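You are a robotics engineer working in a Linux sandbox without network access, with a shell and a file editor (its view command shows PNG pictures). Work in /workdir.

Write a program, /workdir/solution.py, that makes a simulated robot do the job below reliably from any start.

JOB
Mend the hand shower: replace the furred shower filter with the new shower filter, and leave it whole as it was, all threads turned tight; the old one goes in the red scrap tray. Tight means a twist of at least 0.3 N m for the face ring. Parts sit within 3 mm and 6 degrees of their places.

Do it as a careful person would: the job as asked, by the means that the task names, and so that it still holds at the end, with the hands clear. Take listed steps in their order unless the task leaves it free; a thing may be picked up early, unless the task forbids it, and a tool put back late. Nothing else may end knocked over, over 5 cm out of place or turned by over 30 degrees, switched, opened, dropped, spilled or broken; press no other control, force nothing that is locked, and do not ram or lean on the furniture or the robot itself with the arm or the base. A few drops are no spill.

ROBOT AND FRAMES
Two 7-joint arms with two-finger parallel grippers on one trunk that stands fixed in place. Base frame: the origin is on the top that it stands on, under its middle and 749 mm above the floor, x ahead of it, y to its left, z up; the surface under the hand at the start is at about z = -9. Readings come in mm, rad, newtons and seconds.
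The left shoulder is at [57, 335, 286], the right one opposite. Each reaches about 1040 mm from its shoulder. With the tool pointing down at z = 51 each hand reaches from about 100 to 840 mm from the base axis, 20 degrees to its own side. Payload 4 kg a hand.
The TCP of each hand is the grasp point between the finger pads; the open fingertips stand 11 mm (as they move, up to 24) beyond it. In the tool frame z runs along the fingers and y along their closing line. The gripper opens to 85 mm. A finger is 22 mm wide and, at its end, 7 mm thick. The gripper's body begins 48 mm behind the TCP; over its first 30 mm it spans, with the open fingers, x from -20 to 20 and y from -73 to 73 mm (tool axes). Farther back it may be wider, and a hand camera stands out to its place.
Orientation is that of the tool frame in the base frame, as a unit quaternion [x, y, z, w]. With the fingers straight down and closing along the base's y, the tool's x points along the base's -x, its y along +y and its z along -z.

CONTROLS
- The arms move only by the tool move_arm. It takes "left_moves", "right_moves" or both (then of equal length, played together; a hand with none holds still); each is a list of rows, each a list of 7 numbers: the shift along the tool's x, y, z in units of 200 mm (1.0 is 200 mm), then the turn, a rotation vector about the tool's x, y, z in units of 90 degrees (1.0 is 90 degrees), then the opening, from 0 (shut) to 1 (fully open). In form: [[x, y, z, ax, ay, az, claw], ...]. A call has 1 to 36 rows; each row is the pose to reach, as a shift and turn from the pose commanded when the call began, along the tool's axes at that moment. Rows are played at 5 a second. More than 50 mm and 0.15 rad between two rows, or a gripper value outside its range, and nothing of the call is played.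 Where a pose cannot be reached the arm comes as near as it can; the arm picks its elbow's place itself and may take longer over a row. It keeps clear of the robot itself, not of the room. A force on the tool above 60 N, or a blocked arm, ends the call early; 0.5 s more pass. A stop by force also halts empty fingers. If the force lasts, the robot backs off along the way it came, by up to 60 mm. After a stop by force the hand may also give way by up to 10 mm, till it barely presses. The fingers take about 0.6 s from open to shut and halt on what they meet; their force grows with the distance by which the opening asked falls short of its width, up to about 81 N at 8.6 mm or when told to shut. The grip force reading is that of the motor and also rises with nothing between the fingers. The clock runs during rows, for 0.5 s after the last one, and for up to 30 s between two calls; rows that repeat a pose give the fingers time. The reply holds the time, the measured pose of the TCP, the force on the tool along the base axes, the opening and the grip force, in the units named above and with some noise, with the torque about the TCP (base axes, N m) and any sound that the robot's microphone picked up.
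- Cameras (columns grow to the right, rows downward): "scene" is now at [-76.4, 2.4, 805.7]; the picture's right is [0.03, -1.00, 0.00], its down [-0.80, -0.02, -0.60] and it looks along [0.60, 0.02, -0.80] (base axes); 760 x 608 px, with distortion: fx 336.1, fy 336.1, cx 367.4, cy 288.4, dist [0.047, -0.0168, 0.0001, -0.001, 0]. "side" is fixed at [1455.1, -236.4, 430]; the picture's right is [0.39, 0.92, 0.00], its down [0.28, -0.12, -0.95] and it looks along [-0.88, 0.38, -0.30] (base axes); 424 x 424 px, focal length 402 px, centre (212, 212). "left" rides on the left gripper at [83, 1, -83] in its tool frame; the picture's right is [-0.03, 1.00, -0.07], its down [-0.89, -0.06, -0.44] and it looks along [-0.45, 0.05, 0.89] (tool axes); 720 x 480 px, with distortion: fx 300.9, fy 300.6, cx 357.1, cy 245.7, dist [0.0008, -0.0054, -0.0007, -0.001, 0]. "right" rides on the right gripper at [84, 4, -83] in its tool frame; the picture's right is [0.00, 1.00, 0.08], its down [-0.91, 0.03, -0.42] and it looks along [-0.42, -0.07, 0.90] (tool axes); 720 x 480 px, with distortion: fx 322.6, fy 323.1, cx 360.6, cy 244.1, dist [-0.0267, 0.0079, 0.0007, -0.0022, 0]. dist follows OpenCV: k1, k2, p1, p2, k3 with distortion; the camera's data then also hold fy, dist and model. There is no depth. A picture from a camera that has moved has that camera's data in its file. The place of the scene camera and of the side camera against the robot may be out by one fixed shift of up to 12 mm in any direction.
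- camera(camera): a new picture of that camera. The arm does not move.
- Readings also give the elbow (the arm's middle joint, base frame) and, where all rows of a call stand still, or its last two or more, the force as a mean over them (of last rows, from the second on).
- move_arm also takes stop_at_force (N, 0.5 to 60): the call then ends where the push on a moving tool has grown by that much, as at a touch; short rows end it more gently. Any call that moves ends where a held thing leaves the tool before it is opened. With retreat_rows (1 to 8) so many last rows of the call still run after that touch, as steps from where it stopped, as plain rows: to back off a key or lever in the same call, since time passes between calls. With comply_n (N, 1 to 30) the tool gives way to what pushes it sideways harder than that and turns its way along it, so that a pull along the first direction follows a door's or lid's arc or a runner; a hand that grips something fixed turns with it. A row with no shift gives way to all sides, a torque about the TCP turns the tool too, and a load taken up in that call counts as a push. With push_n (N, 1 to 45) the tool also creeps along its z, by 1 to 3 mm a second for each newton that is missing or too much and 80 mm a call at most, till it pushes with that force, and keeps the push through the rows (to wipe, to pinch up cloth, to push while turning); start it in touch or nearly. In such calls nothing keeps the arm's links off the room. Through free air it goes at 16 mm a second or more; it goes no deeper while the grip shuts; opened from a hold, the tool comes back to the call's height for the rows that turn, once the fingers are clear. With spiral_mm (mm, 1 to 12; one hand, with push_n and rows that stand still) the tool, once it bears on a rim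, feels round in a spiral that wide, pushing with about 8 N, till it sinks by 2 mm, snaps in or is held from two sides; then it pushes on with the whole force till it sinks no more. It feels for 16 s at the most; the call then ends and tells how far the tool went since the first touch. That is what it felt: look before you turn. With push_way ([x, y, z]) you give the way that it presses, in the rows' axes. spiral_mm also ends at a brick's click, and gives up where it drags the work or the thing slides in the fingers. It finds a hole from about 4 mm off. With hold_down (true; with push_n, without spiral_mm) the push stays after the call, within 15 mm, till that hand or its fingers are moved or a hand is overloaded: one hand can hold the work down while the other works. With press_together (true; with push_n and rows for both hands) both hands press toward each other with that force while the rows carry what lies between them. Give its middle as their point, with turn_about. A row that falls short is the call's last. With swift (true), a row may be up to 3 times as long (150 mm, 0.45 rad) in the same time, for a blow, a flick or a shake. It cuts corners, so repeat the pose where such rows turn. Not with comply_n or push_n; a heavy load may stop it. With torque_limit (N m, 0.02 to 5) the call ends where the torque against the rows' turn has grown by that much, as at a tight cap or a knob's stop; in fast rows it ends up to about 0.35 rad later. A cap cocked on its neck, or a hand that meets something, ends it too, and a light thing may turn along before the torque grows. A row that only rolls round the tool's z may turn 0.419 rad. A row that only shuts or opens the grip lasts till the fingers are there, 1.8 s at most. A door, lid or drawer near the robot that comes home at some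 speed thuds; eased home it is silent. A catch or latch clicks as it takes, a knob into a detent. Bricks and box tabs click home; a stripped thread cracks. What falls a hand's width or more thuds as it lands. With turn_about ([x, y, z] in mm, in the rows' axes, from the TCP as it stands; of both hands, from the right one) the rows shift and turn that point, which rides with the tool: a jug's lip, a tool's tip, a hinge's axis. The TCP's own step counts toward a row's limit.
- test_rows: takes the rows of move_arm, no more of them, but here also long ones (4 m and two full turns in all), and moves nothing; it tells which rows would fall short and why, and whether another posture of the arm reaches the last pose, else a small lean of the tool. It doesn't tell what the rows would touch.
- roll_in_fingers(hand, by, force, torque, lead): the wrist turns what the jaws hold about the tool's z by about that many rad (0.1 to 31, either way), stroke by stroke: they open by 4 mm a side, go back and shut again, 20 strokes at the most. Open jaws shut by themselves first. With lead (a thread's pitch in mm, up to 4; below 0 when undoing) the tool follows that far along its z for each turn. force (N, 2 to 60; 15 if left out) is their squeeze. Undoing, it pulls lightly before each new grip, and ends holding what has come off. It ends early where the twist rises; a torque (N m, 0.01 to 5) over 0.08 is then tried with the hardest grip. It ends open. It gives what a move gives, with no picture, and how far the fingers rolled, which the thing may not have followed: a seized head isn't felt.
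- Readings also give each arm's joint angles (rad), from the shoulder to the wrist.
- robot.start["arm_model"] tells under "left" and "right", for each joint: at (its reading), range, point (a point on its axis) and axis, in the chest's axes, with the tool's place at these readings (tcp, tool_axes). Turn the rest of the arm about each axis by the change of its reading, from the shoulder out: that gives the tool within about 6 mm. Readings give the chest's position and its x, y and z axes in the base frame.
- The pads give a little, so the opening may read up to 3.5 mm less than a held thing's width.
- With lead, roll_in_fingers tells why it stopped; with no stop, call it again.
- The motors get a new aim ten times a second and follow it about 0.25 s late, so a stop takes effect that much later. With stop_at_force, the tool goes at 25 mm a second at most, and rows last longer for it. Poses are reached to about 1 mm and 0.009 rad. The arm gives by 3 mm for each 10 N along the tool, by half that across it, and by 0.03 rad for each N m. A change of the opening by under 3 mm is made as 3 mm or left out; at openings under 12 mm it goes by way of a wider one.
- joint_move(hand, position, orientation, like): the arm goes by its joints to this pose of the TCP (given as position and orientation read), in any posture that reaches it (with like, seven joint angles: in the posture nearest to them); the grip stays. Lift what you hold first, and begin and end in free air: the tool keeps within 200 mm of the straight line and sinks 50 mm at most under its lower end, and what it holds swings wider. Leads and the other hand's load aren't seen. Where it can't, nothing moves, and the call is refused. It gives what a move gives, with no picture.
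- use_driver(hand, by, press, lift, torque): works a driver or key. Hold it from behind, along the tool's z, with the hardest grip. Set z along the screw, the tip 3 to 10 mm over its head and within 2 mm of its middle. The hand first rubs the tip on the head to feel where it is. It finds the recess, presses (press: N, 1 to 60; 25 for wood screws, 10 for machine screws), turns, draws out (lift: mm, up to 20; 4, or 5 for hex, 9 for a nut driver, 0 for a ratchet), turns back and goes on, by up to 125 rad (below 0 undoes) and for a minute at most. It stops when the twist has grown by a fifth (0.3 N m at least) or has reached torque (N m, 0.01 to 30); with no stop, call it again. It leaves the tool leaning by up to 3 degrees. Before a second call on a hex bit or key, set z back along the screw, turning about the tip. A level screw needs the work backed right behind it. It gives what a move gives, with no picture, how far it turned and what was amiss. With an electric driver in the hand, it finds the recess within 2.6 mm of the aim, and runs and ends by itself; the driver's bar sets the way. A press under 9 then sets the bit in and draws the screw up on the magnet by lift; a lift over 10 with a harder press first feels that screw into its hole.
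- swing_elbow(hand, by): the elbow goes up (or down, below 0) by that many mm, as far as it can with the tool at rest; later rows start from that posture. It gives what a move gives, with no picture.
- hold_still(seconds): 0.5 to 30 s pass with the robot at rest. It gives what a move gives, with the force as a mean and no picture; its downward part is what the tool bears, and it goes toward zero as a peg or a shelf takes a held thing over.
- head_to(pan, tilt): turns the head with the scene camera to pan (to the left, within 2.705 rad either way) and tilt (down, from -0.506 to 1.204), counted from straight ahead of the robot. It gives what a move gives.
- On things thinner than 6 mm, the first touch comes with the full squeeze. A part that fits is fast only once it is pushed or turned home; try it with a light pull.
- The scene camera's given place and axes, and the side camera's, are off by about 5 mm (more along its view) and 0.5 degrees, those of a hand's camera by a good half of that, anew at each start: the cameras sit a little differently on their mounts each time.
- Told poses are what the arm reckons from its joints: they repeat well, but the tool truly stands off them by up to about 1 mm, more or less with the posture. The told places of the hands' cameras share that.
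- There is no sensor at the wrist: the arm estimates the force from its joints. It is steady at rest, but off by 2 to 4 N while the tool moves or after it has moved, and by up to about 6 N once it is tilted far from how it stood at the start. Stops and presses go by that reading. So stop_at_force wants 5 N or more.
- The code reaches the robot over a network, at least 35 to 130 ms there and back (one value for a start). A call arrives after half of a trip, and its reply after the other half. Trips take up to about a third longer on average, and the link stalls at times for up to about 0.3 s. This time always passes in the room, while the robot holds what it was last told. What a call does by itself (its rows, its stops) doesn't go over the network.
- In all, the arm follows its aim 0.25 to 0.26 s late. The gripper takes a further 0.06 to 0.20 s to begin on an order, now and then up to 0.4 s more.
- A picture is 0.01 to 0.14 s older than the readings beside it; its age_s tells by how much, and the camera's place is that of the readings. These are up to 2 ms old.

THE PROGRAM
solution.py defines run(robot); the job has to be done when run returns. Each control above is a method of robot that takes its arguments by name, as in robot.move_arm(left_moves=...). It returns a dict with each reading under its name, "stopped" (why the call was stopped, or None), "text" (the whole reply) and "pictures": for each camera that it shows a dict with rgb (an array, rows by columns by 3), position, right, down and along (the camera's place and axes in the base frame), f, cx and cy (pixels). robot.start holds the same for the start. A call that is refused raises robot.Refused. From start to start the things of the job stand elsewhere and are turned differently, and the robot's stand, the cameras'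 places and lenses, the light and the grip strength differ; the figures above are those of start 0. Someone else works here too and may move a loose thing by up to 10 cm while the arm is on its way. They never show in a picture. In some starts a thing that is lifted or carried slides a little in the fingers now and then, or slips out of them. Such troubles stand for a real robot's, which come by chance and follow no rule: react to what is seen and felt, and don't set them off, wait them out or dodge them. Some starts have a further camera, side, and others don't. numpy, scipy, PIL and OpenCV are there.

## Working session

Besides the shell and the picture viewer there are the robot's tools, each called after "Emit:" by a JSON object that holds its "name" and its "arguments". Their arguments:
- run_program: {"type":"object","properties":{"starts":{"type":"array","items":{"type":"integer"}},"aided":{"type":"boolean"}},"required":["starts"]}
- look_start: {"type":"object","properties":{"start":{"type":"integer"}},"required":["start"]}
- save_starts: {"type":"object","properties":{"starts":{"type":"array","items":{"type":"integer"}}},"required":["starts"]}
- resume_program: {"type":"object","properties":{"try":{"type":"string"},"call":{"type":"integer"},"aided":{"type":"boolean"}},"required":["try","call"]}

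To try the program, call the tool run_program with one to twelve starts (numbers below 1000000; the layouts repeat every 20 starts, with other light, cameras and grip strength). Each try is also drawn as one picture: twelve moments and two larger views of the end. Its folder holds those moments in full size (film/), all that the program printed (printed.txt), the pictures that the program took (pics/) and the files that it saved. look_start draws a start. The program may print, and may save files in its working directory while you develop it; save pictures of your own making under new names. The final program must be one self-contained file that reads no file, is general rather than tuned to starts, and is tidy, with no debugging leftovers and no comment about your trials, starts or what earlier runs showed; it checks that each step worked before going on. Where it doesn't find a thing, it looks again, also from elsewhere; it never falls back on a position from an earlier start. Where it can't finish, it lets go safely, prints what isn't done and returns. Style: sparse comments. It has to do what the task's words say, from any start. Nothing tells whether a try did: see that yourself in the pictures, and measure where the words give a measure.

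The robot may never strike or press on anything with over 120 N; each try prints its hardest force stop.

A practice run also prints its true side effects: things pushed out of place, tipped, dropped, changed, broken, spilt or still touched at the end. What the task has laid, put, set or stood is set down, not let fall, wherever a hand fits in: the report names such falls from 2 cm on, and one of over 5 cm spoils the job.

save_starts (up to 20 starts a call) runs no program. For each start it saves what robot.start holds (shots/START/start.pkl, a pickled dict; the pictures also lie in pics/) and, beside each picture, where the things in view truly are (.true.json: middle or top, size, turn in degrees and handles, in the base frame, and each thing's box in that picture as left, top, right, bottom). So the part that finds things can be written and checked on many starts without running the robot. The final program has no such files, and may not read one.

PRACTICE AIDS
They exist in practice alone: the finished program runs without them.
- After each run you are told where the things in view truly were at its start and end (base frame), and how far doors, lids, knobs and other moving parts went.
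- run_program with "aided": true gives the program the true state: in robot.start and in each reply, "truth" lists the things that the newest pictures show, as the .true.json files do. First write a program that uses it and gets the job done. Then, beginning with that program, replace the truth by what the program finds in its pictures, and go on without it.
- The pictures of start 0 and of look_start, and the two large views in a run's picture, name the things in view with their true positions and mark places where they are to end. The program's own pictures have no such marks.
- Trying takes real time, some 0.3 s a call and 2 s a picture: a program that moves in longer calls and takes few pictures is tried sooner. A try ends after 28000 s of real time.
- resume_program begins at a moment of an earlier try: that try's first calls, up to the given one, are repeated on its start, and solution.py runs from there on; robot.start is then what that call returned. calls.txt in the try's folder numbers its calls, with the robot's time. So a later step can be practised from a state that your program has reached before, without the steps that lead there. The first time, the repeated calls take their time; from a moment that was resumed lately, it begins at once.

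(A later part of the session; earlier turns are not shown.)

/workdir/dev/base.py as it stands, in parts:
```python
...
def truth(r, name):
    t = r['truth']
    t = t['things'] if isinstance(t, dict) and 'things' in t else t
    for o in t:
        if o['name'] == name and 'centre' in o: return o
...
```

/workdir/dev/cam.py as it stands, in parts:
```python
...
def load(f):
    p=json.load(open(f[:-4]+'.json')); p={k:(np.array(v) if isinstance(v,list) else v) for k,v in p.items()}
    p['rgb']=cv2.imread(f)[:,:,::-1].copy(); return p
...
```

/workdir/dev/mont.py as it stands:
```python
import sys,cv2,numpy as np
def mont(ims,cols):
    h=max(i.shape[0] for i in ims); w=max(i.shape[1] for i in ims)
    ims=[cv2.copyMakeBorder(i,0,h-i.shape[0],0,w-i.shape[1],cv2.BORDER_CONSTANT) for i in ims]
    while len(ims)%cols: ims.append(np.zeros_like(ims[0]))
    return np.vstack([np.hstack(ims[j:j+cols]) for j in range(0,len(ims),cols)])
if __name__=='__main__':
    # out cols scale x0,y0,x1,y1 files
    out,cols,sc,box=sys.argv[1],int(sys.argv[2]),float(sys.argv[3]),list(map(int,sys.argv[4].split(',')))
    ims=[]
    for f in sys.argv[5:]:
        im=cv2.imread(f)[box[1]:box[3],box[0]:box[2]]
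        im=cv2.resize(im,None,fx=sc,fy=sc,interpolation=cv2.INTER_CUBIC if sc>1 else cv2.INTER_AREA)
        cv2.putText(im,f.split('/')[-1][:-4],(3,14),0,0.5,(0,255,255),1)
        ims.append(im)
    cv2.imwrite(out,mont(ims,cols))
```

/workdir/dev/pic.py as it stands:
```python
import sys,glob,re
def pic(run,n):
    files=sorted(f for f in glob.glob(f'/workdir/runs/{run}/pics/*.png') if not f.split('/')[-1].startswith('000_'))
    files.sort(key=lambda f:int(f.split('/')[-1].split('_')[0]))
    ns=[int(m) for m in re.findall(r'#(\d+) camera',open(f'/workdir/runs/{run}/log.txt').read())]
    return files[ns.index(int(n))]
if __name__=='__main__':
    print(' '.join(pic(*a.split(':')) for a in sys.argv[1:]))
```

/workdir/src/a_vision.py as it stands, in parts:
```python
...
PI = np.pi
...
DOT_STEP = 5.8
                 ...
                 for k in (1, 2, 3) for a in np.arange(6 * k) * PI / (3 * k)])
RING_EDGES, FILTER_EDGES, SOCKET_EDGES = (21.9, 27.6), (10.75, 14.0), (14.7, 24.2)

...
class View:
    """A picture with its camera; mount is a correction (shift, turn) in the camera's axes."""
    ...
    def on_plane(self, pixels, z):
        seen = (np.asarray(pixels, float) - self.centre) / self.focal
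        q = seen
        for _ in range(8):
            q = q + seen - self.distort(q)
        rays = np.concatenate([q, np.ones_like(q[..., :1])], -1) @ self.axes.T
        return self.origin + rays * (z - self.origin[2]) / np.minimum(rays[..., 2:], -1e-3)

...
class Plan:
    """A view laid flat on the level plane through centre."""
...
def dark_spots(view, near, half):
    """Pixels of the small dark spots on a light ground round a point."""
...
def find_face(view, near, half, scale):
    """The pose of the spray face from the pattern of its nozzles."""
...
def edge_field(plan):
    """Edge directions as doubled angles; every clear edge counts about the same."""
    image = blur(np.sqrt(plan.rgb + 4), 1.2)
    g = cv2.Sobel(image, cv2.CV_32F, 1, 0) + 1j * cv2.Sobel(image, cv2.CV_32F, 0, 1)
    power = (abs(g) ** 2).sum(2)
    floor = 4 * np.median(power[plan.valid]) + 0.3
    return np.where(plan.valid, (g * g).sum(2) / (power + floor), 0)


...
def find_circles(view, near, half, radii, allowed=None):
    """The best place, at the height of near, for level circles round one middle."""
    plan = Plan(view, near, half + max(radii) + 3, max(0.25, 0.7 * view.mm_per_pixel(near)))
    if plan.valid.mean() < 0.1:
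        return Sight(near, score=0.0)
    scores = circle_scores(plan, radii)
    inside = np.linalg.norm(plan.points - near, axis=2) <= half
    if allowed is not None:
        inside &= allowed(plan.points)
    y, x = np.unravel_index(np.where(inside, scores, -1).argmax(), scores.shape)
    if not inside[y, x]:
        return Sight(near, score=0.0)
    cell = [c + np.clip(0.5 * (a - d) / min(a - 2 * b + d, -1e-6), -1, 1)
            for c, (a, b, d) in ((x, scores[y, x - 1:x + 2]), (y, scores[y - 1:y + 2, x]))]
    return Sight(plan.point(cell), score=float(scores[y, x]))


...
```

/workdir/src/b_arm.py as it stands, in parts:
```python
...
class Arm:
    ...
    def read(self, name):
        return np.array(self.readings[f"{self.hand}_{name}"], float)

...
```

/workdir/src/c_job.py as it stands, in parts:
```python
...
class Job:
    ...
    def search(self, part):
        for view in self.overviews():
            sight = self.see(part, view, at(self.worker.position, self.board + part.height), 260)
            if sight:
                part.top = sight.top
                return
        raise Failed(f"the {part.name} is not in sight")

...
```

View /workdir/v/a.png

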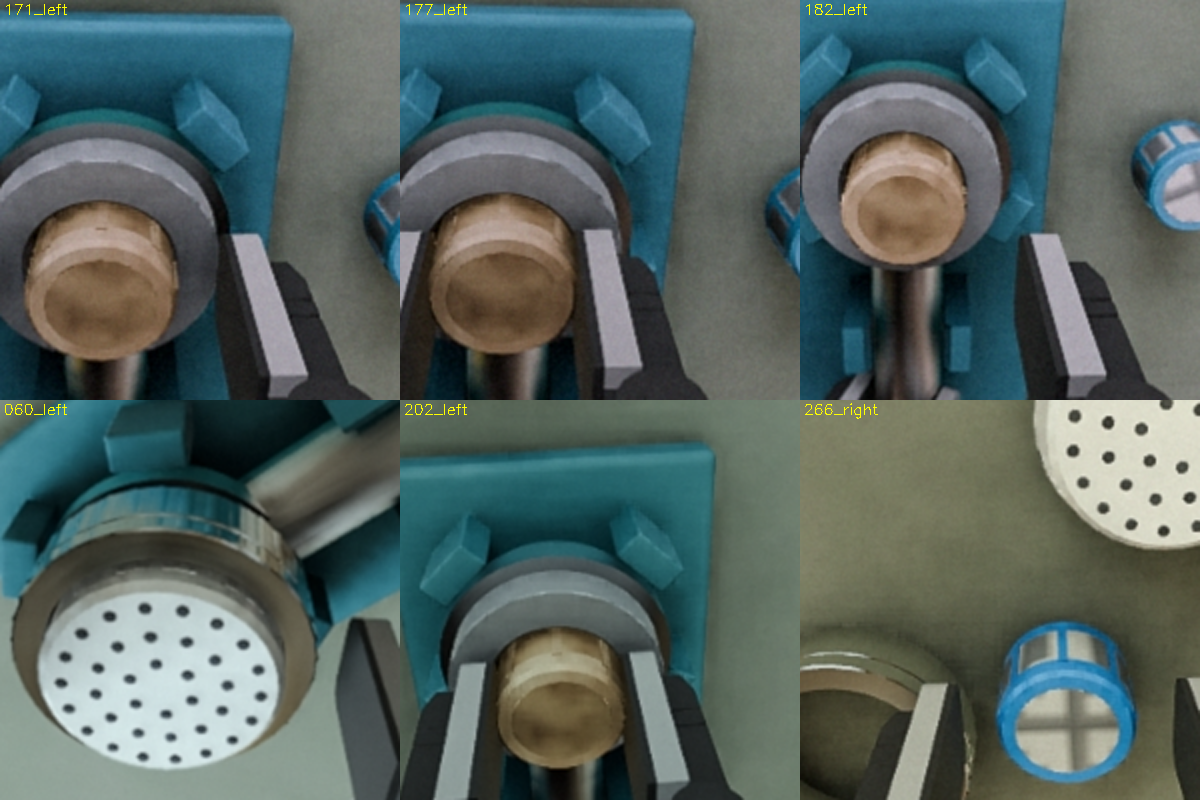

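```bash
cd /workdir && sed -n '/fit new/,/fit spray/p' runs/013_start2/log.txt | sed 's/ q\[.*\] el\[[^]]*\]//' | cut -c1-230 | tail -24; sed -n '/> tighten/,$p' runs/013_start2/log.txt | sed 's/ q\[.*\] el\[[^]]*\]//' | grep "T face ring\|stopped\|grip_ring -\|grip_ring 0" | cut -c1-200
```

```text
     #208 move l t287.3 [381.4 32.7 36.6] [-29.9 0.2 0.3] F[-1.7 -1.2 -1.1] Tz0.07 op43.9 gf0.2
     #209 move l t288.3 [381.2 32.9 36.5] [-29.9 -0.3 -0.1] F[-1.2 -0.8 -1.2] Tz0.1 op43.9 gf0.1
     #210 move l t289.9 [380.6 33.1 36.4] [-29.9 -0.3 -0.1] F[-0.9 -0.8 -1.1] Tz0.1 op27.1 gf18.7
     #211 camera left [308.5, 72.0, 118.1]
     = see new filter view [381.0, 33.1, 21.5] 6 -> S([380.4, 33.2, 21.5] yaw -28.4 tilt 0.0 sc 0.61)
   > carry [485.2, -27.1, 60.1] -0.00
     #212 move l t291.8 [381.1 33.4 103.8] [-29.8 -0.3 -0.1] F[-2.6 -1.2 -2.7] Tz0.17 op26.9 gf18.7
           T new shower filter [382, 33, 77, 74, 0]
     #213 move l t293.6 [484.8 -27.8 101.8] [0.0 0.1 0.1] F[-2.1 -1.4 1.0] Tz0.16 op26.9 gf18.8
           T new shower filter [486, -28, 75, 104, 0]
   #214 camera left [403.1, -30.3, 183.7]
   = see new filter view [484.5, -27.8, 86.9] 8 -> S([483.0, -27.9, 86.9] yaw 8.8 tilt 0.0 sc 0.38)
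   #215 move l t295.3 [487.0 -26.6 85.0] [-0.1 0.1 0.1] F[-3.0 -0.4 2.4] Tz0.16 op26.9 gf18.4
         T new shower filter [488, -27, 58, 104, 0]
   #216 move l t296.3 [487.2 -27.4 84.7] [-0.1 -0.1 -0.3] F[-3.0 -0.3 1.9] Tz0.13 op26.9 gf18.9
   #217 move l t297.3 [486.9 -26.9 84.8] [0.5 0.1 0.1] F[-3.0 -0.7 1.2] Tz0.13 op26.9 gf18.2
   #218 move l t299.9 [486.6 -27.5 71.7] [0.5 0.1 0.1] F[-2.4 -0.6 3.1] Tz0.22 op26.9 gf18.1 stopped in row 10 (left hand): the force on the tool changed by as much as was asked; the commanded pose now l
         T new shower filter [487, -27, 45, 104, 0]
   > let_go
     #219 move l t301.7 [486.6 -27.5 71.7] [0.5 0.1 0.1] F[-1.8 -0.8 2.5] Tz0.22 op40.0 gf0.0
   #220 move l t302.7 [485.6 -26.5 95.2] [-0.1 0.1 0.1] F[-1.5 -0.3 -0.9] Tz0.12 op40.0 gf0.2
   #221 camera left [403.8, -28.7, 177.4]
   = see new filter view [485.2, -27.1, 54.8] 8 -> S([486.7, -27.3, 54.8] yaw 7.6 tilt 0.0 sc 0.51)
 > fit spray face
   > grip_ring -1.55 3.00 3.50
   < grip_ring 0.22
         T face ring [485, -28, 46, -10, 1]
   > grip_ring -1.55 2.15 3.50
           T face ring [485, -28, 46, -10, 0]
   < grip_ring 0.34
         T face ring [484, -28, 45, 172, 0]
   > grip_ring -1.55 1.30 3.50
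   < grip_ring 0.26
         T face ring [484, -28, 44, -6, 0]
   > grip_ring -1.55 0.50 3.50
   < grip_ring 0.05
   #321 move l t443.2 [484.0 -27.9 60.8] [167.1 -0.0 -0.1] F[-1.3 -2.3 -0.1] Tz-0.08 op54.7 gf19.6 stopped in row 8 (left hand): the torque grew by the amount asked; the commanded pose is now the meas
         T face ring [486, -28, 44, -57, 0]
   > grip_ring 0.00 0 8
   < grip_ring 0.24
         T face ring [485, -28, 44, -59, 0]
         T face ring [485, -27, 44, -61, 0]
         T face ring [485, -27, 44, -63, 0]
         T face ring [485, -27, 44, -65, 0]
         T face ring [485, -27, 44, -67, 0]
         T face ring [485, -28, 44, -67, 0]
```

```bash
cd /workdir && cat dev/cam.py | head -20; cat > /tmp/t.py <<'E'
import sys; sys.path.insert(0,'dev')
from cam import load
from pic import pic
exec(open('src/a_vision.py').read())
v=View(load(pic('013_start8',49)))
near=np.array([334.9,195.1,62.3])
sp=dark_spots(v,near,10); print(len(sp))
flat=v.on_plane(sp,near[2])[:,:2]
print(np.round(np.sort(np.linalg.norm(flat-near[:2],axis=1)),1))
tree=cKDTree(flat); crowd=tree.query(flat,20)[0][:,-1]; middle=flat[crowd.argmin()]
print(middle, np.median(tree.query(flat[tree.query(middle, 20)[1]], 3)[0][:, 1:]) / (1.02 * DOT_STEP))
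print(find_face(v,near,10,1.0))
E
python3 /tmp/t.py
```

```text
import numpy as np, cv2, json
def load(f):
    p=json.load(open(f[:-4]+'.json')); p={k:(np.array(v) if isinstance(v,list) else v) for k,v in p.items()}
    p['rgb']=cv2.imread(f)[:,:,::-1].copy(); return p
def project(p,X):
    d=np.asarray(X,float)-p['position']; z=d@p['along']; x=d@p['right']/z; y=d@p['down']/z
    k1,k2,p1,p2,k3=p.get('dist',np.zeros(5)); r=x*x+y*y; g=1+r*(k1+r*(k2+r*k3))
    return np.stack([p['cx']+p['f']*(x*g+2*p1*x*y+p2*(r+2*x*x)),p['cy']+p.get('fy',p['f'])*(y*g+p1*(r+2*y*y)+2*p2*x*y)],-1)
def plane(p,o,eu,ev,ur,vr,res):
    u=np.arange(*ur,res); v=np.arange(*vr,res); U,V=np.meshgrid(u,v[::-1])
    m=project(p,np.array(o)+U[...,None]*np.array(eu)+V[...,None]*np.array(ev)).astype(np.float32)
    im=cv2.remap(p['rgb'],m[...,0],m[...,1],cv2.INTER_CUBIC)[:,:,::-1].copy()
    for a in range(-300,300,10):
        if ur[0]<a<ur[1]:
            x=int((a-ur[0])/res); cv2.line(im,(x,0),(x,8),(0,255,255)); cv2.putText(im,str(a),(x-8,20),0,0.33,(0,255,255))
            for b in range(-300,300,10):
                if vr[0]<b<vr[1]: cv2.circle(im,(x,int((v[-1]-b)/res)),1,(0,255,255),-1)
        if vr[0]<a<vr[1]:
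            y=int((v[-1]-a)/res); cv2.line(im,(0,y),(8,y),(0,255,255)); cv2.putText(im,str(a),(10,y+3),0,0.33,(0,255,255))
    return im
55
[ 5.4  5.7  5.9  6.4  6.6  6.9 11.5 11.6 11.7 11.9 12.1 12.2 12.5 12.6
 12.8 12.9 13.  13.  17.6 17.7 17.8 17.8 18.  18.  18.2 18.2 18.5 18.5
 18.7 18.8 18.9 18.9 19.1 19.1 19.1 19.2 23.5 24.9 27.  27.  28.2 29.2
 29.6 30.1 31.3 31.5 31.7 32.  32.2 34.  34.  34.5 34.7 34.8 35. ]
[348.97609252 183.54650116] 1.0369957719013354
None
```

```bash
cd /workdir && python3 dev/mont.py v/a.png 3 3 280,240,420,380 $(python3 dev/pic.py 013_start2:211 013_start2:214 013_start2:221 012_start1:194 012_start1:197 012_start1:205)
```

```text
(no output)
```

View /workdir/v/a.png

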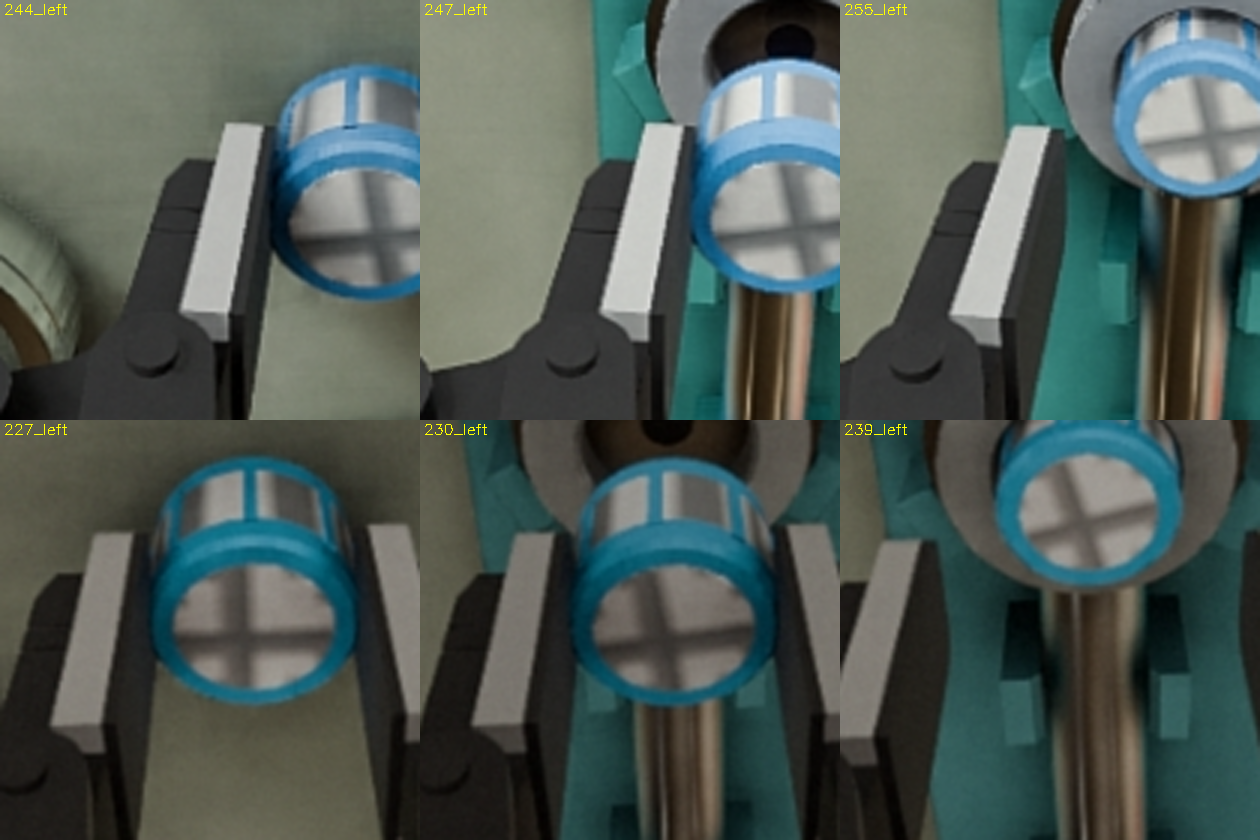

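```bash
cd /workdir && cat > dev/cases.py <<'E'
import sys,re,glob,numpy as np
sys.path.insert(0,'/workdir/dev')
from cam import load
from pic import pic
def cases(run):
    mount=None; scale=1; n=None; truth={}; head=None; op=None; pend=[]
    for l in open(f'/workdir/runs/{run}/log.txt'):
        m=re.search(r'= calibrate (\[.*?\]) (\[.*?\]) (\S+) (\S+)',l)
        if m: mount=np.array(eval(m[1])); head=np.array(eval(m[2])); scale=float(m[4])
        m=re.search(r'#(\d+) camera',l)
        if m: n=int(m[1])
        m=re.search(r' op([\d.]+) gf([\d.]+)',l)
        if m: op=float(m[2])
        m=re.search(r' T (.*?) (\[.*\])',l)
        if m: truth[m[1]]=eval(m[2])
        m=re.search(r'= see (.*?) view (\[.*?\]) (\S+) -> (.*)',l)
        if m: yield dict(run=run,n=n,part=m[1],near=np.array(eval(m[2])),half=float(m[3]),res=m[4],mount=mount,scale=scale,truth=dict(truth),head=head,gf=op)
def picture(c): return load(pic(c['run'],c['n']))
E
cat > /tmp/t.py <<'E'
import sys; sys.path.insert(0,'dev')
from cases import *
src=open('src/a_vision.py').read()
C=[c for r in sorted(glob.glob('runs/01[23]_*')) for c in cases(r[5:]) if c['part']!='spray face']
seen=set(); D=[]
for c in C:
    k=(c['run'],c['part'],c['half'],c['gf']>6)
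    if k not in seen: seen.add(k); c['p']=picture(c); D.append(c)
for ms in (0.25,0.4,0.5,0.6):
    exec(src.replace('max(0.25,','max(%f,'%ms))
    R={}
    for c in D:
        v=View(c['p'],c['mount']); rad=np.array(RING_EDGES if c['part']=='face ring' else FILTER_EDGES)*c['scale']*1.01
        s=find_circles(v,c['near'],min(c['half'],45) if c['half']<200 else 260,rad)
        R.setdefault((c['part'],c['half'],c['gf']>6),[]).append(s.score)
    print(ms,' | '.join(f"{k[0][:6]}{k[1]:.0f}{'g' if k[2] else ''} {min(v):.2f}/{np.mean(v):.2f}" for k,v in sorted(R.items())))
E
python3 /tmp/t.py
```

```text
0.25 face r6 0.56/0.60 | face r6g 0.50/0.56 | face r8 0.58/0.60 | face r8g 0.59/0.67 | face r45 0.65/0.74 | furred6 0.34/0.41 | furred6g 0.25/0.29 | furred45 0.55/0.64 | new fi6 0.05/0.53 | new fi6g 0.39/0.54 | new fi8 0.49/0.57 | new fi8g 0.34/0.40 | new fi45 0.84/0.89 | new fi260 0.83/0.88
0.4 face r6 0.51/0.58 | face r6g 0.44/0.52 | face r8 0.58/0.60 | face r8g 0.54/0.63 | face r45 0.66/0.75 | furred6 0.33/0.39 | furred6g 0.23/0.27 | furred45 0.55/0.63 | new fi6 0.07/0.51 | new fi6g 0.37/0.47 | new fi8 0.45/0.52 | new fi8g 0.30/0.35 | new fi45 0.84/0.89 | new fi260 0.83/0.88
0.5 face r6 0.45/0.53 | face r6g 0.38/0.47 | face r8 0.56/0.57 | face r8g 0.51/0.58 | face r45 0.67/0.75 | furred6 0.32/0.37 | furred6g 0.23/0.25 | furred45 0.54/0.62 | new fi6 0.09/0.47 | new fi6g 0.33/0.40 | new fi8 0.39/0.47 | new fi8g 0.27/0.31 | new fi45 0.83/0.89 | new fi260 0.83/0.88
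0.6 face r6 0.41/0.50 | face r6g 0.35/0.44 | face r8 0.53/0.54 | face r8g 0.46/0.53 | face r45 0.66/0.75 | furred6 0.31/0.35 | furred6g 0.21/0.24 | furred45 0.53/0.61 | new fi6 0.11/0.43 | new fi6g 0.30/0.35 | new fi8 0.35/0.42 | new fi8g 0.24/0.28 | new fi45 0.80/0.88 | new fi260 0.83/0.88
```

```bash
cd /workdir && cat > /tmp/t.py <<'E'
import sys; sys.path.insert(0,'dev')
from cases import *
from mont import mont
exec(open('src/a_vision.py').read())
ims=[]
for run in ('012_start1','013_start2'):
  seen=set()
  for c in cases(run):
    if c['part']!='spray face' and c['half']==6 and c['gf']<6 and (c['part'],c['near'][2]<40) not in seen:
        seen.add((c['part'],c['near'][2]<40))
        v=View(picture(c),c['mount']); rad=np.array(RING_EDGES if c['part']=='face ring' else FILTER_EDGES)*c['scale']*1.01
        s=find_circles(v,c['near'],6,rad)
        h=rad[1]*2.2; p=Plan(v,s.top,h,h/175)
        im=np.clip(p.rgb[:,:,::-1]*1.2,0,255).astype(np.uint8).copy()
        for r in rad:
            for a in np.arange(24)*PI/12: cv2.circle(im,(int(round(175+r/p.step*np.cos(a))),int(round(175+r/p.step*np.sin(a)))),1,(0,0,255),-1)
        ims.append(im)
cv2.imwrite('v/a.png',mont(ims,4))
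E
python3 /tmp/t.py
```

```text
(no output)
```

View /workdir/v/a.png

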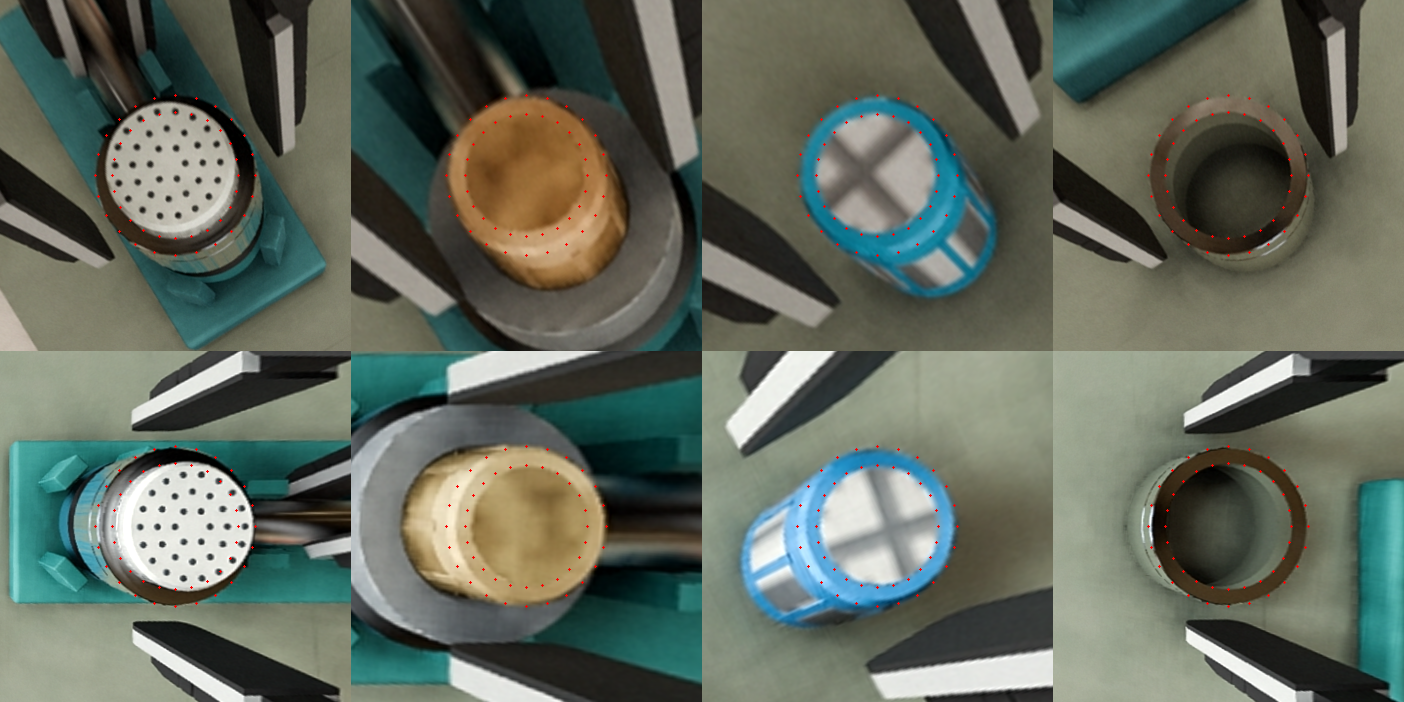

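```bash
cd /workdir && cat > /tmp/t.py <<'E'
import sys; sys.path.insert(0,'dev')
from cases import *
src=open('src/a_vision.py').read()
C=[c for r in sorted(glob.glob('runs/01[23]_*')) for c in cases(r[5:]) if c['part']!='spray face']
seen=set(); D=[]
for c in C:
    k=(c['run'],c['part'],c['half'],c['gf']>6)
    if k not in seen and not (c['run']=='013_start9' and c['n']==219): seen.add(k); c['p']=picture(c); D.append(c)
for fl,ro in (('4 * np.percentile(power[plan.valid], 20) + 0.3',14),('4 * np.percentile(power[plan.valid], 20) + 0.3',13.6),('8 * np.percentile(power[plan.valid], 10) + 0.5',13.6),('1.0',13.6)):
    exec(src.replace('4 * np.median(power[plan.valid]) + 0.3',fl).replace('(10.75, 14.0)','(10.65,%f)'%ro).replace('(21.9, 27.6)','(21.7,27.3)' if ro<14 else '(21.9,27.6)'))
    R={};N={}
    for c in D:
        v=View(c['p'],c['mount']); rad=np.array(RING_EDGES if c['part']=='face ring' else FILTER_EDGES)*c['scale']*1.01
        s=find_circles(v,c['near'],c['half'],rad)
        R.setdefault((c['part'],c['half'],c['gf']>6),[]).append(s.score)
        if c['half']>40:
            s2=find_circles(v,c['near'],c['half'],rad,lambda p:np.linalg.norm(p-s.top,axis=2)>6); N.setdefault((c['part'],c['half']),[]).append(s2.score)
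    print(fl,ro,'\n',' | '.join(f"{k[0][:6]}{k[1]:.0f}{'g' if k[2] else ''} {min(v):.2f}/{np.mean(v):.2f}" for k,v in sorted(R.items())))
    print('   false',{k:round(max(v),2) for k,v in N.items()})
E
python3 /tmp/t.py
```

```text
4 * np.percentile(power[plan.valid], 20) + 0.3 14 
 face r6 0.63/0.68 | face r6g 0.61/0.64 | face r8 0.69/0.71 | face r8g 0.71/0.77 | face r45 0.67/0.77 | furred6 0.48/0.57 | furred6g 0.42/0.47 | furred45 0.68/0.77 | new fi6 0.87/0.88 | new fi6g 0.60/0.75 | new fi8 0.75/0.80 | new fi8g 0.58/0.63 | new fi45 0.86/0.90 | new fi260 0.83/0.88
   false {('face ring', 45.0): 0.56, ('furred filter', 45.0): 0.53, ('new filter', 260.0): 0.8, ('new filter', 45.0): 0.49}
4 * np.percentile(power[plan.valid], 20) + 0.3 13.6 
 face r6 0.64/0.68 | face r6g 0.60/0.65 | face r8 0.65/0.67 | face r8g 0.74/0.79 | face r45 0.68/0.76 | furred6 0.56/0.61 | furred6g 0.46/0.54 | furred45 0.70/0.76 | new fi6 0.85/0.86 | new fi6g 0.60/0.74 | new fi8 0.78/0.79 | new fi8g 0.65/0.68 | new fi45 0.82/0.88 | new fi260 0.83/0.88
   false {('face ring', 45.0): 0.55, ('furred filter', 45.0): 0.52, ('new filter', 260.0): 0.79, ('new filter', 45.0): 0.48}
8 * np.percentile(power[plan.valid], 10) + 0.5 13.6 
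 face r6 0.64/0.68 | face r6g 0.60/0.65 | face r8 0.65/0.67 | face r8g 0.74/0.79 | face r45 0.68/0.75 | furred6 0.56/0.61 | furred6g 0.48/0.56 | furred45 0.69/0.75 | new fi6 0.85/0.85 | new fi6g 0.62/0.75 | new fi8 0.79/0.80 | new fi8g 0.67/0.70 | new fi45 0.82/0.87 | new fi260 0.82/0.87
   false {('face ring', 45.0): 0.54, ('furred filter', 45.0): 0.51, ('new filter', 260.0): 0.77, ('new filter', 45.0): 0.47}
1.0 13.6 
 face r6 0.65/0.68 | face r6g 0.61/0.66 | face r8 0.65/0.67 | face r8g 0.74/0.79 | face r45 0.67/0.75 | furred6 0.64/0.69 | furred6g 0.54/0.59 | furred45 0.70/0.75 | new fi6 0.85/0.86 | new fi6g 0.63/0.75 | new fi8 0.84/0.85 | new fi8g 0.67/0.70 | new fi45 0.80/0.86 | new fi260 0.81/0.86
   false {('face ring', 45.0): 0.54, ('furred filter', 45.0): 0.51, ('new filter', 260.0): 0.76, ('new filter', 45.0): 0.44}
```

```bash
cd /workdir; ls src dev runs | tr '\n' ' '; grep -n "floor\|TRAVEL_Z =" src/*.py; sed -n '/> scrap/,/> fit new/p' runs/013_start2/log.txt | sed 's/ el\[[^]]*\]//' | cut -c1-230 | tail -26
```

```text
dev: base.py build.sh cam.py cases.py e1.py e2.py e3.py e4.py e5.py e6.py e7.py e8.py log.py mont.py pic.py t2.py t_coarse.py  runs: 002_start0 003_start0 004_start0 005_start0 006_start0 007_start0 008_start0 009_start0 010_start0 012_start0 012_start1 013_start0 013_start10 013_start11 013_start12 013_start2 013_start3 013_start4 013_start5 013_start6 013_start7 013_start8 013_start9  src: a_vision.py b_arm.py c_job.py src/a_vision.py:251:    floor = 4 * np.median(power[plan.valid]) + 0.3
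src/a_vision.py:252:    return np.where(plan.valid, (g * g).sum(2) / (power + floor), 0)
src/b_arm.py:5:TRAVEL_Z = 320.0
   < draw_off True
   > carry [416.0, -27.5, 0.0] -0.00
     #181 move l t251.9 [486.6 -27.9 102.4] [0.3 -0.3 0.1] F[-1.0 -0.5 -0.6] Tz-0.03 op28.1 gf19.6 q[0.5 0.8 -0.3 1.4 0.3 1.0 2.2]
           T furred shower filter [487, -28, 78, 0, 1]
     #182 move l t253.3 [415.7 -26.4 103.2] [-0.2 -0.1 -0.1] F[0.6 -2.9 0.0] Tz0.28 op27.1 gf18.0 q[0.6 0.7 -0.3 1.6 0.3 0.9 2.1]
           T furred shower filter [416, -27, 79, -12, 0]
   > release_handle
     #183 move r t254.7 [578.1 -35.5 44.9] [179.9 0.4 -23.0] F[-0.1 -0.4 0.9] Tz0.1 op31.5 gf0.0 q[0.1 0.9 -0.4 1.5 -0.1 0.6 -0.2]
     #184 move r t256.3 [577.5 -86.1 164.8] [179.9 0.4 -23.0] F[-0.6 0.3 1.2] Tz0.07 op31.5 gf0.0 q[0.0 0.7 -0.4 1.4 -0.2 0.9 -0.2]
     #185 move r t258.1 [558.6 -165.1 320.0] [179.9 0.4 -22.8] F[0.3 0.2 0.3] Tz0.1 op31.5 gf0.0 q[-0.2 0.5 -0.4 1.3 -0.2 1.3 -0.2]
     #186 move r t260.3 [499.9 -400.0 320.1] [179.9 -0.1 -0.1] F[-1.6 -0.1 -0.2] Tz-0.01 op31.5 gf0.1 q[-0.3 0.3 -0.3 1.4 0.1 1.4 0.1]
   #187 move l t263.7 [712.2 73.0 111.4] [-0.2 -2.6 -0.8] F[-0.8 -2.1 -1.5] Tz0.09 op26.9 gf17.8 q[0.3 1.1 -0.3 0.6 0.3 1.4 2.7]
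         T furred shower filter [714, 72, 83, -15, 2]
   #188 camera left [626.3, 72.0, 189.7]
         T furred shower filter [713, 72, 83, -15, 2]
         T hand shower body [559, -27, 28, 0, 0]
   #189 move l t265.0 [708.6 62.4 81.6] [-0.2 -2.5 -1.3] F[0.1 -0.7 0.5] Tz0.34 op26.9 gf17.7 q[0.3 1.2 -0.3 0.7 0.3 1.3 2.6]
         T furred shower filter [710, 62, 53, -15, 2]
   #190 move l t268.6 [710.3 62.7 43.7] [-0.2 -2.6 -1.3] F[-1.8 -1.2 2.3] Tz0.29 op26.9 gf18.1 q[0.3 1.2 -0.3 0.7 0.3 1.2 2.6] stopped in row 15 (left hand): the force on the tool changed by as much as was asked; the commanded pos
         T furred shower filter [712, 62, 15, -15, 2]
   > let_go
     #191 move l t270.0 [710.3 62.7 43.6] [-0.2 -2.6 -1.3] F[-1.9 -1.3 1.9] Tz0.29 op40.0 gf0.1 q[0.3 1.2 -0.3 0.7 0.3 1.2 2.6]
           T furred shower filter [712, 62, 15, -15, 0]
   #192 move l t271.4 [708.3 63.2 134.6] [-0.2 -2.6 -1.3] F[-2.2 0.1 -0.3] Tz0.2 op40.0 gf0.0 q[0.3 1.1 -0.3 0.6 0.3 1.4 2.7]
   #193 camera left [622.9, 63.2, 212.7]
 > fit new filter
```

```bash
cd /workdir && grep "move l" runs/013_start8/log.txt | sed 's/F\[.*gf[0-9.]*//' | cut -c1-130 | head -9; python3 - <<'E'
import re,glob,numpy as np
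for r in sorted(glob.glob('runs/013_*')):
    out=r[5:]
    for h in 'lr':
        Q=np.array([list(map(float,m.split())) for m in re.findall(r'move %s .* q\[(.*?)\]'%h,open(r+'/log.txt').read())])
        if len(Q)>25: out+=f' {h} min{Q.min(0)} max{Q.max(0)}'
    print(out)
E
sed -n '/> unscrew/,/> hold_handle/p' runs/013_start4/log.txt | grep "move" | sed 's/F\[.*Tz[-0-9.]*//' | cut -c8-150 | head -24
```

```text
   #1 move l t1.0 [495.6 407.0 319.9] [0.1 0.1 0.0]  q[0.5 0.4 1.0 1.4 -0.3 1.5 -2.6] el[222 258 668]
   #2 move l t1.9 [499.9 400.2 319.9] [0.0 0.1 0.0]  q[0.5 0.4 1.0 1.4 -0.4 1.5 -2.6] el[224 255 666]
   #5 move l t9.0 [341.2 204.6 319.7] [-121.8 0.2 0.3]  q[0.9 -0.0 0.5 1.8 0.0 1.3 -1.4] el[64 334 707]
   #6 move l t10.6 [319.1 171.8 189.7] [-122.2 -0.3 -0.0]  q[1.0 0.2 0.5 2.1 -0.1 0.9 -1.4] el[103 279 701]
   #8 move l t11.8 [337.1 199.3 134.9] [-121.8 0.2 -0.3]  q[0.8 0.3 0.5 2.2 -0.2 0.7 -1.2] el[146 245 689]
   #10 move l t13.9 [336.3 198.4 105.7] [-78.0 0.0 0.0]  q[0.9 0.4 0.6 2.3 -0.4 0.6 -1.8] el[161 208 676]
   #12 move l t16.6 [336.8 197.9 106.4] [-143.6 0.2 0.2]  q[0.7 0.3 0.3 2.3 -0.2 0.6 -0.9] el[174 245 682]
   #14 move l t19.6 [336.5 198.9 106.5] [128.8 -0.0 -0.1]  q[0.3 0.3 -0.1 2.2 0.1 0.6 0.4] el[195 288 682]
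   #16 move l t22.9 [336.5 198.5 106.3] [34.9 0.0 -0.1]  q[-0.0 0.4 -0.6 2.2 0.4 0.6 1.7] el[222 337 674]
013_start0 l min[-0.8  0.3 -1.2  1.  -0.2  0.7 -1.8] max[0.7 1.  0.4 1.7 0.7 1.7 2.6]
013_start10 l min[-0.9  0.3 -1.4  1.  -0.   0.5 -1.7] max[0.6 1.  0.2 2.2 0.9 1.7 2.7]
013_start11 l min[ 2.2 -1.4  1.3  1.4  0.7  1.1 -2. ] max[ 3.1 -0.7  2.   1.9  1.4  1.8  2.5]
013_start12
013_start2 l min[-0.6  0.3 -0.9  0.6 -0.5  0.4 -1.8] max[1.  1.2 0.6 2.1 0.6 1.6 2.7]
013_start3 l min[-0.8  0.3 -1.1  1.  -0.2  0.5 -1.7] max[0.7 0.9 0.4 2.  0.8 1.6 2.6]
013_start4 l min[-0.7  0.3 -1.1  0.6 -0.2  0.7 -1.8] max[0.8 1.  0.4 1.9 0.7 1.8 2.7]
013_start5 l min[-0.5  0.4 -0.7  0.7 -0.5  0.6 -1.8] max[0.9 1.  0.7 1.9 0.5 1.7 2.6]
013_start6 l min[-0.2  0.2 -0.3  0.9 -0.8  0.5 -1.8] max[1.3 1.  1.1 1.9 0.2 1.7 2.7]
013_start7 r min[-0.5  0.4 -0.8  1.2 -0.6  0.6 -1.7] max[1.  0.9 0.7 2.  0.6 1.5 2.6]
013_start8 l min[ 0.  -0.  -0.6  1.4 -0.7  0.4 -2.6] max[1.  0.5 1.  2.3 0.5 1.5 1.7]
013_start9 r min[-0.8  0.6 -1.2  0.7 -0.2  0.8 -1.7] max[0.6 1.3 0.2 1.8 0.9 1.6 2.5]
#25 move l t34.1 [548.5 -49.1 101.8] [-106.4 -0.0 -0.3]  op68.3 gf0.2 q[0.8 0.9 0.2 1.1 -0.2 1.2 -1.8] el[309 106 541]
#26 move l t39.0 [547.4 -48.8 102.2] [98.8 0.0 0.0]  op68.3 gf0.1 q[0.5 0.9 -0.4 1.1 0.3 1.2 0.6] el[364 176 533]
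#27 move l t40.8 [548.4 -49.8 101.3] [59.8 -0.0 -0.2]  op68.0 gf0.0 q[0.4 1.0 -0.5 1.1 0.5 1.2 1.2] el[379 191 523]
#29 move l t43.8 [548.2 -48.5 62.9] [59.8 0.0 -0.3]  op68.0 gf0.0 q[0.4 1.0 -0.5 1.1 0.5 1.1 1.1] el[388 187 508]
#30 move l t44.8 [548.5 -49.5 61.9] [59.7 -0.2 0.6]  op68.0 gf0.0 q[0.4 1.0 -0.5 1.1 0.5 1.1 1.1] el[389 184 504]
#31 move l t45.9 [548.6 -49.2 62.4] [59.9 0.0 -0.3]  op68.3 gf0.0 q[0.4 1.0 -0.5 1.1 0.5 1.1 1.1] el[388 186 507]
#32 move l t46.9 [547.5 -49.1 62.4] [59.9 0.0 -0.3]  op68.3 gf0.0 q[0.4 1.0 -0.5 1.1 0.5 1.1 1.1] el[387 186 508]
#33 move l t47.9 [548.8 -48.1 62.4] [59.8 0.1 0.2]  op68.0 gf0.0 q[0.4 1.0 -0.5 1.1 0.5 1.1 1.2] el[389 187 505]
#36 move l t51.8 [548.9 -48.1 62.6] [59.8 0.1 0.2]  op54.0 gf35.1 q[0.4 1.0 -0.5 1.1 0.5 1.1 1.2] el[389 187 505]
7 move l t55.8 [548.2 -49.6 63.7] [-122.4 -0.1 0.1]  op54.0 gf34.9 q[0.8 1.0 0.2 1.1 -0.2 1.1 -1.5] el[316 97 526]
#38 move l t57.3 [548.8 -48.4 63.6] [-122.6 -0.2 -0.3]  op68.0 gf0.1 q[0.7 1.0 0.2 1.1 -0.2 1.1 -1.5] el[317 98 525]
#39 move l t62.1 [548.5 -48.7 63.2] [83.4 -0.2 0.0]  op68.0 gf0.0 q[0.5 1.0 -0.4 1.1 0.4 1.1 0.8] el[379 175 513]
#40 move l t63.5 [548.7 -49.5 64.2] [60.7 -0.4 -0.1]  op68.0 gf0.1 q[0.4 1.0 -0.5 1.1 0.5 1.1 1.1] el[387 184 508]
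#42 move l t64.9 [548.1 -49.1 62.6] [60.6 0.4 0.1]  op68.0 gf0.0 q[0.4 1.0 -0.5 1.1 0.5 1.1 1.1] el[389 187 506]
#43 move l t65.9 [549.0 -49.6 63.1] [60.7 -0.1 -0.1]  op68.0 gf0.1 q[0.4 1.0 -0.5 1.1 0.5 1.1 1.1] el[388 185 506]
#46 move l t69.8 [549.0 -49.5 63.2] [60.7 -0.1 -0.1]  op54.0 gf35.0 q[0.4 1.0 -0.5 1.1 0.5 1.1 1.1] el[388 185 506]
7 move l t73.7 [549.0 -48.8 63.8] [-121.4 0.1 0.1]  op54.0 gf35.1 q[0.8 1.0 0.2 1.1 -0.2 1.1 -1.6] el[315 97 526]
#48 move l t75.5 [549.2 -49.2 64.1] [-121.4 0.1 0.1]  op68.3 gf0.1 q[0.8 1.0 0.2 1.1 -0.2 1.1 -1.6] el[315 96 525]
#49 move l t80.3 [548.5 -49.4 64.2] [83.5 0.2 -0.1]  op68.3 gf0.1 q[0.5 1.0 -0.4 1.1 0.4 1.1 0.8] el[379 176 514]
#50 move l t81.8 [549.3 -49.1 63.7] [60.7 -0.1 0.4]  op68.3 gf0.1 q[0.4 1.0 -0.5 1.1 0.5 1.1 1.1] el[389 184 505]
#52 move l t83.0 [548.5 -50.1 64.1] [60.7 -0.3 -0.0]  op68.3 gf0.0 q[0.4 1.0 -0.5 1.1 0.5 1.1 1.1] el[387 183 507]
#53 move l t84.1 [548.7 -49.4 64.6] [60.7 0.1 -0.4]  op68.3 gf0.0 q[0.4 1.0 -0.5 1.1 0.5 1.1 1.1] el[387 187 508]
#54 move l t85.1 [548.8 -49.4 63.3] [60.7 0.4 0.2]  op68.3 gf0.1 q[0.4 1.0 -0.5 1.1 0.5 1.1 1.1] el[389 187 506]
#55 move l t86.1 [548.5 -49.3 64.8] [60.7 -0.3 -0.0]  op68.3 gf0.1 q[0.4 1.0 -0.5 1.1 0.5 1.1 1.1] el[387 184 508]
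```

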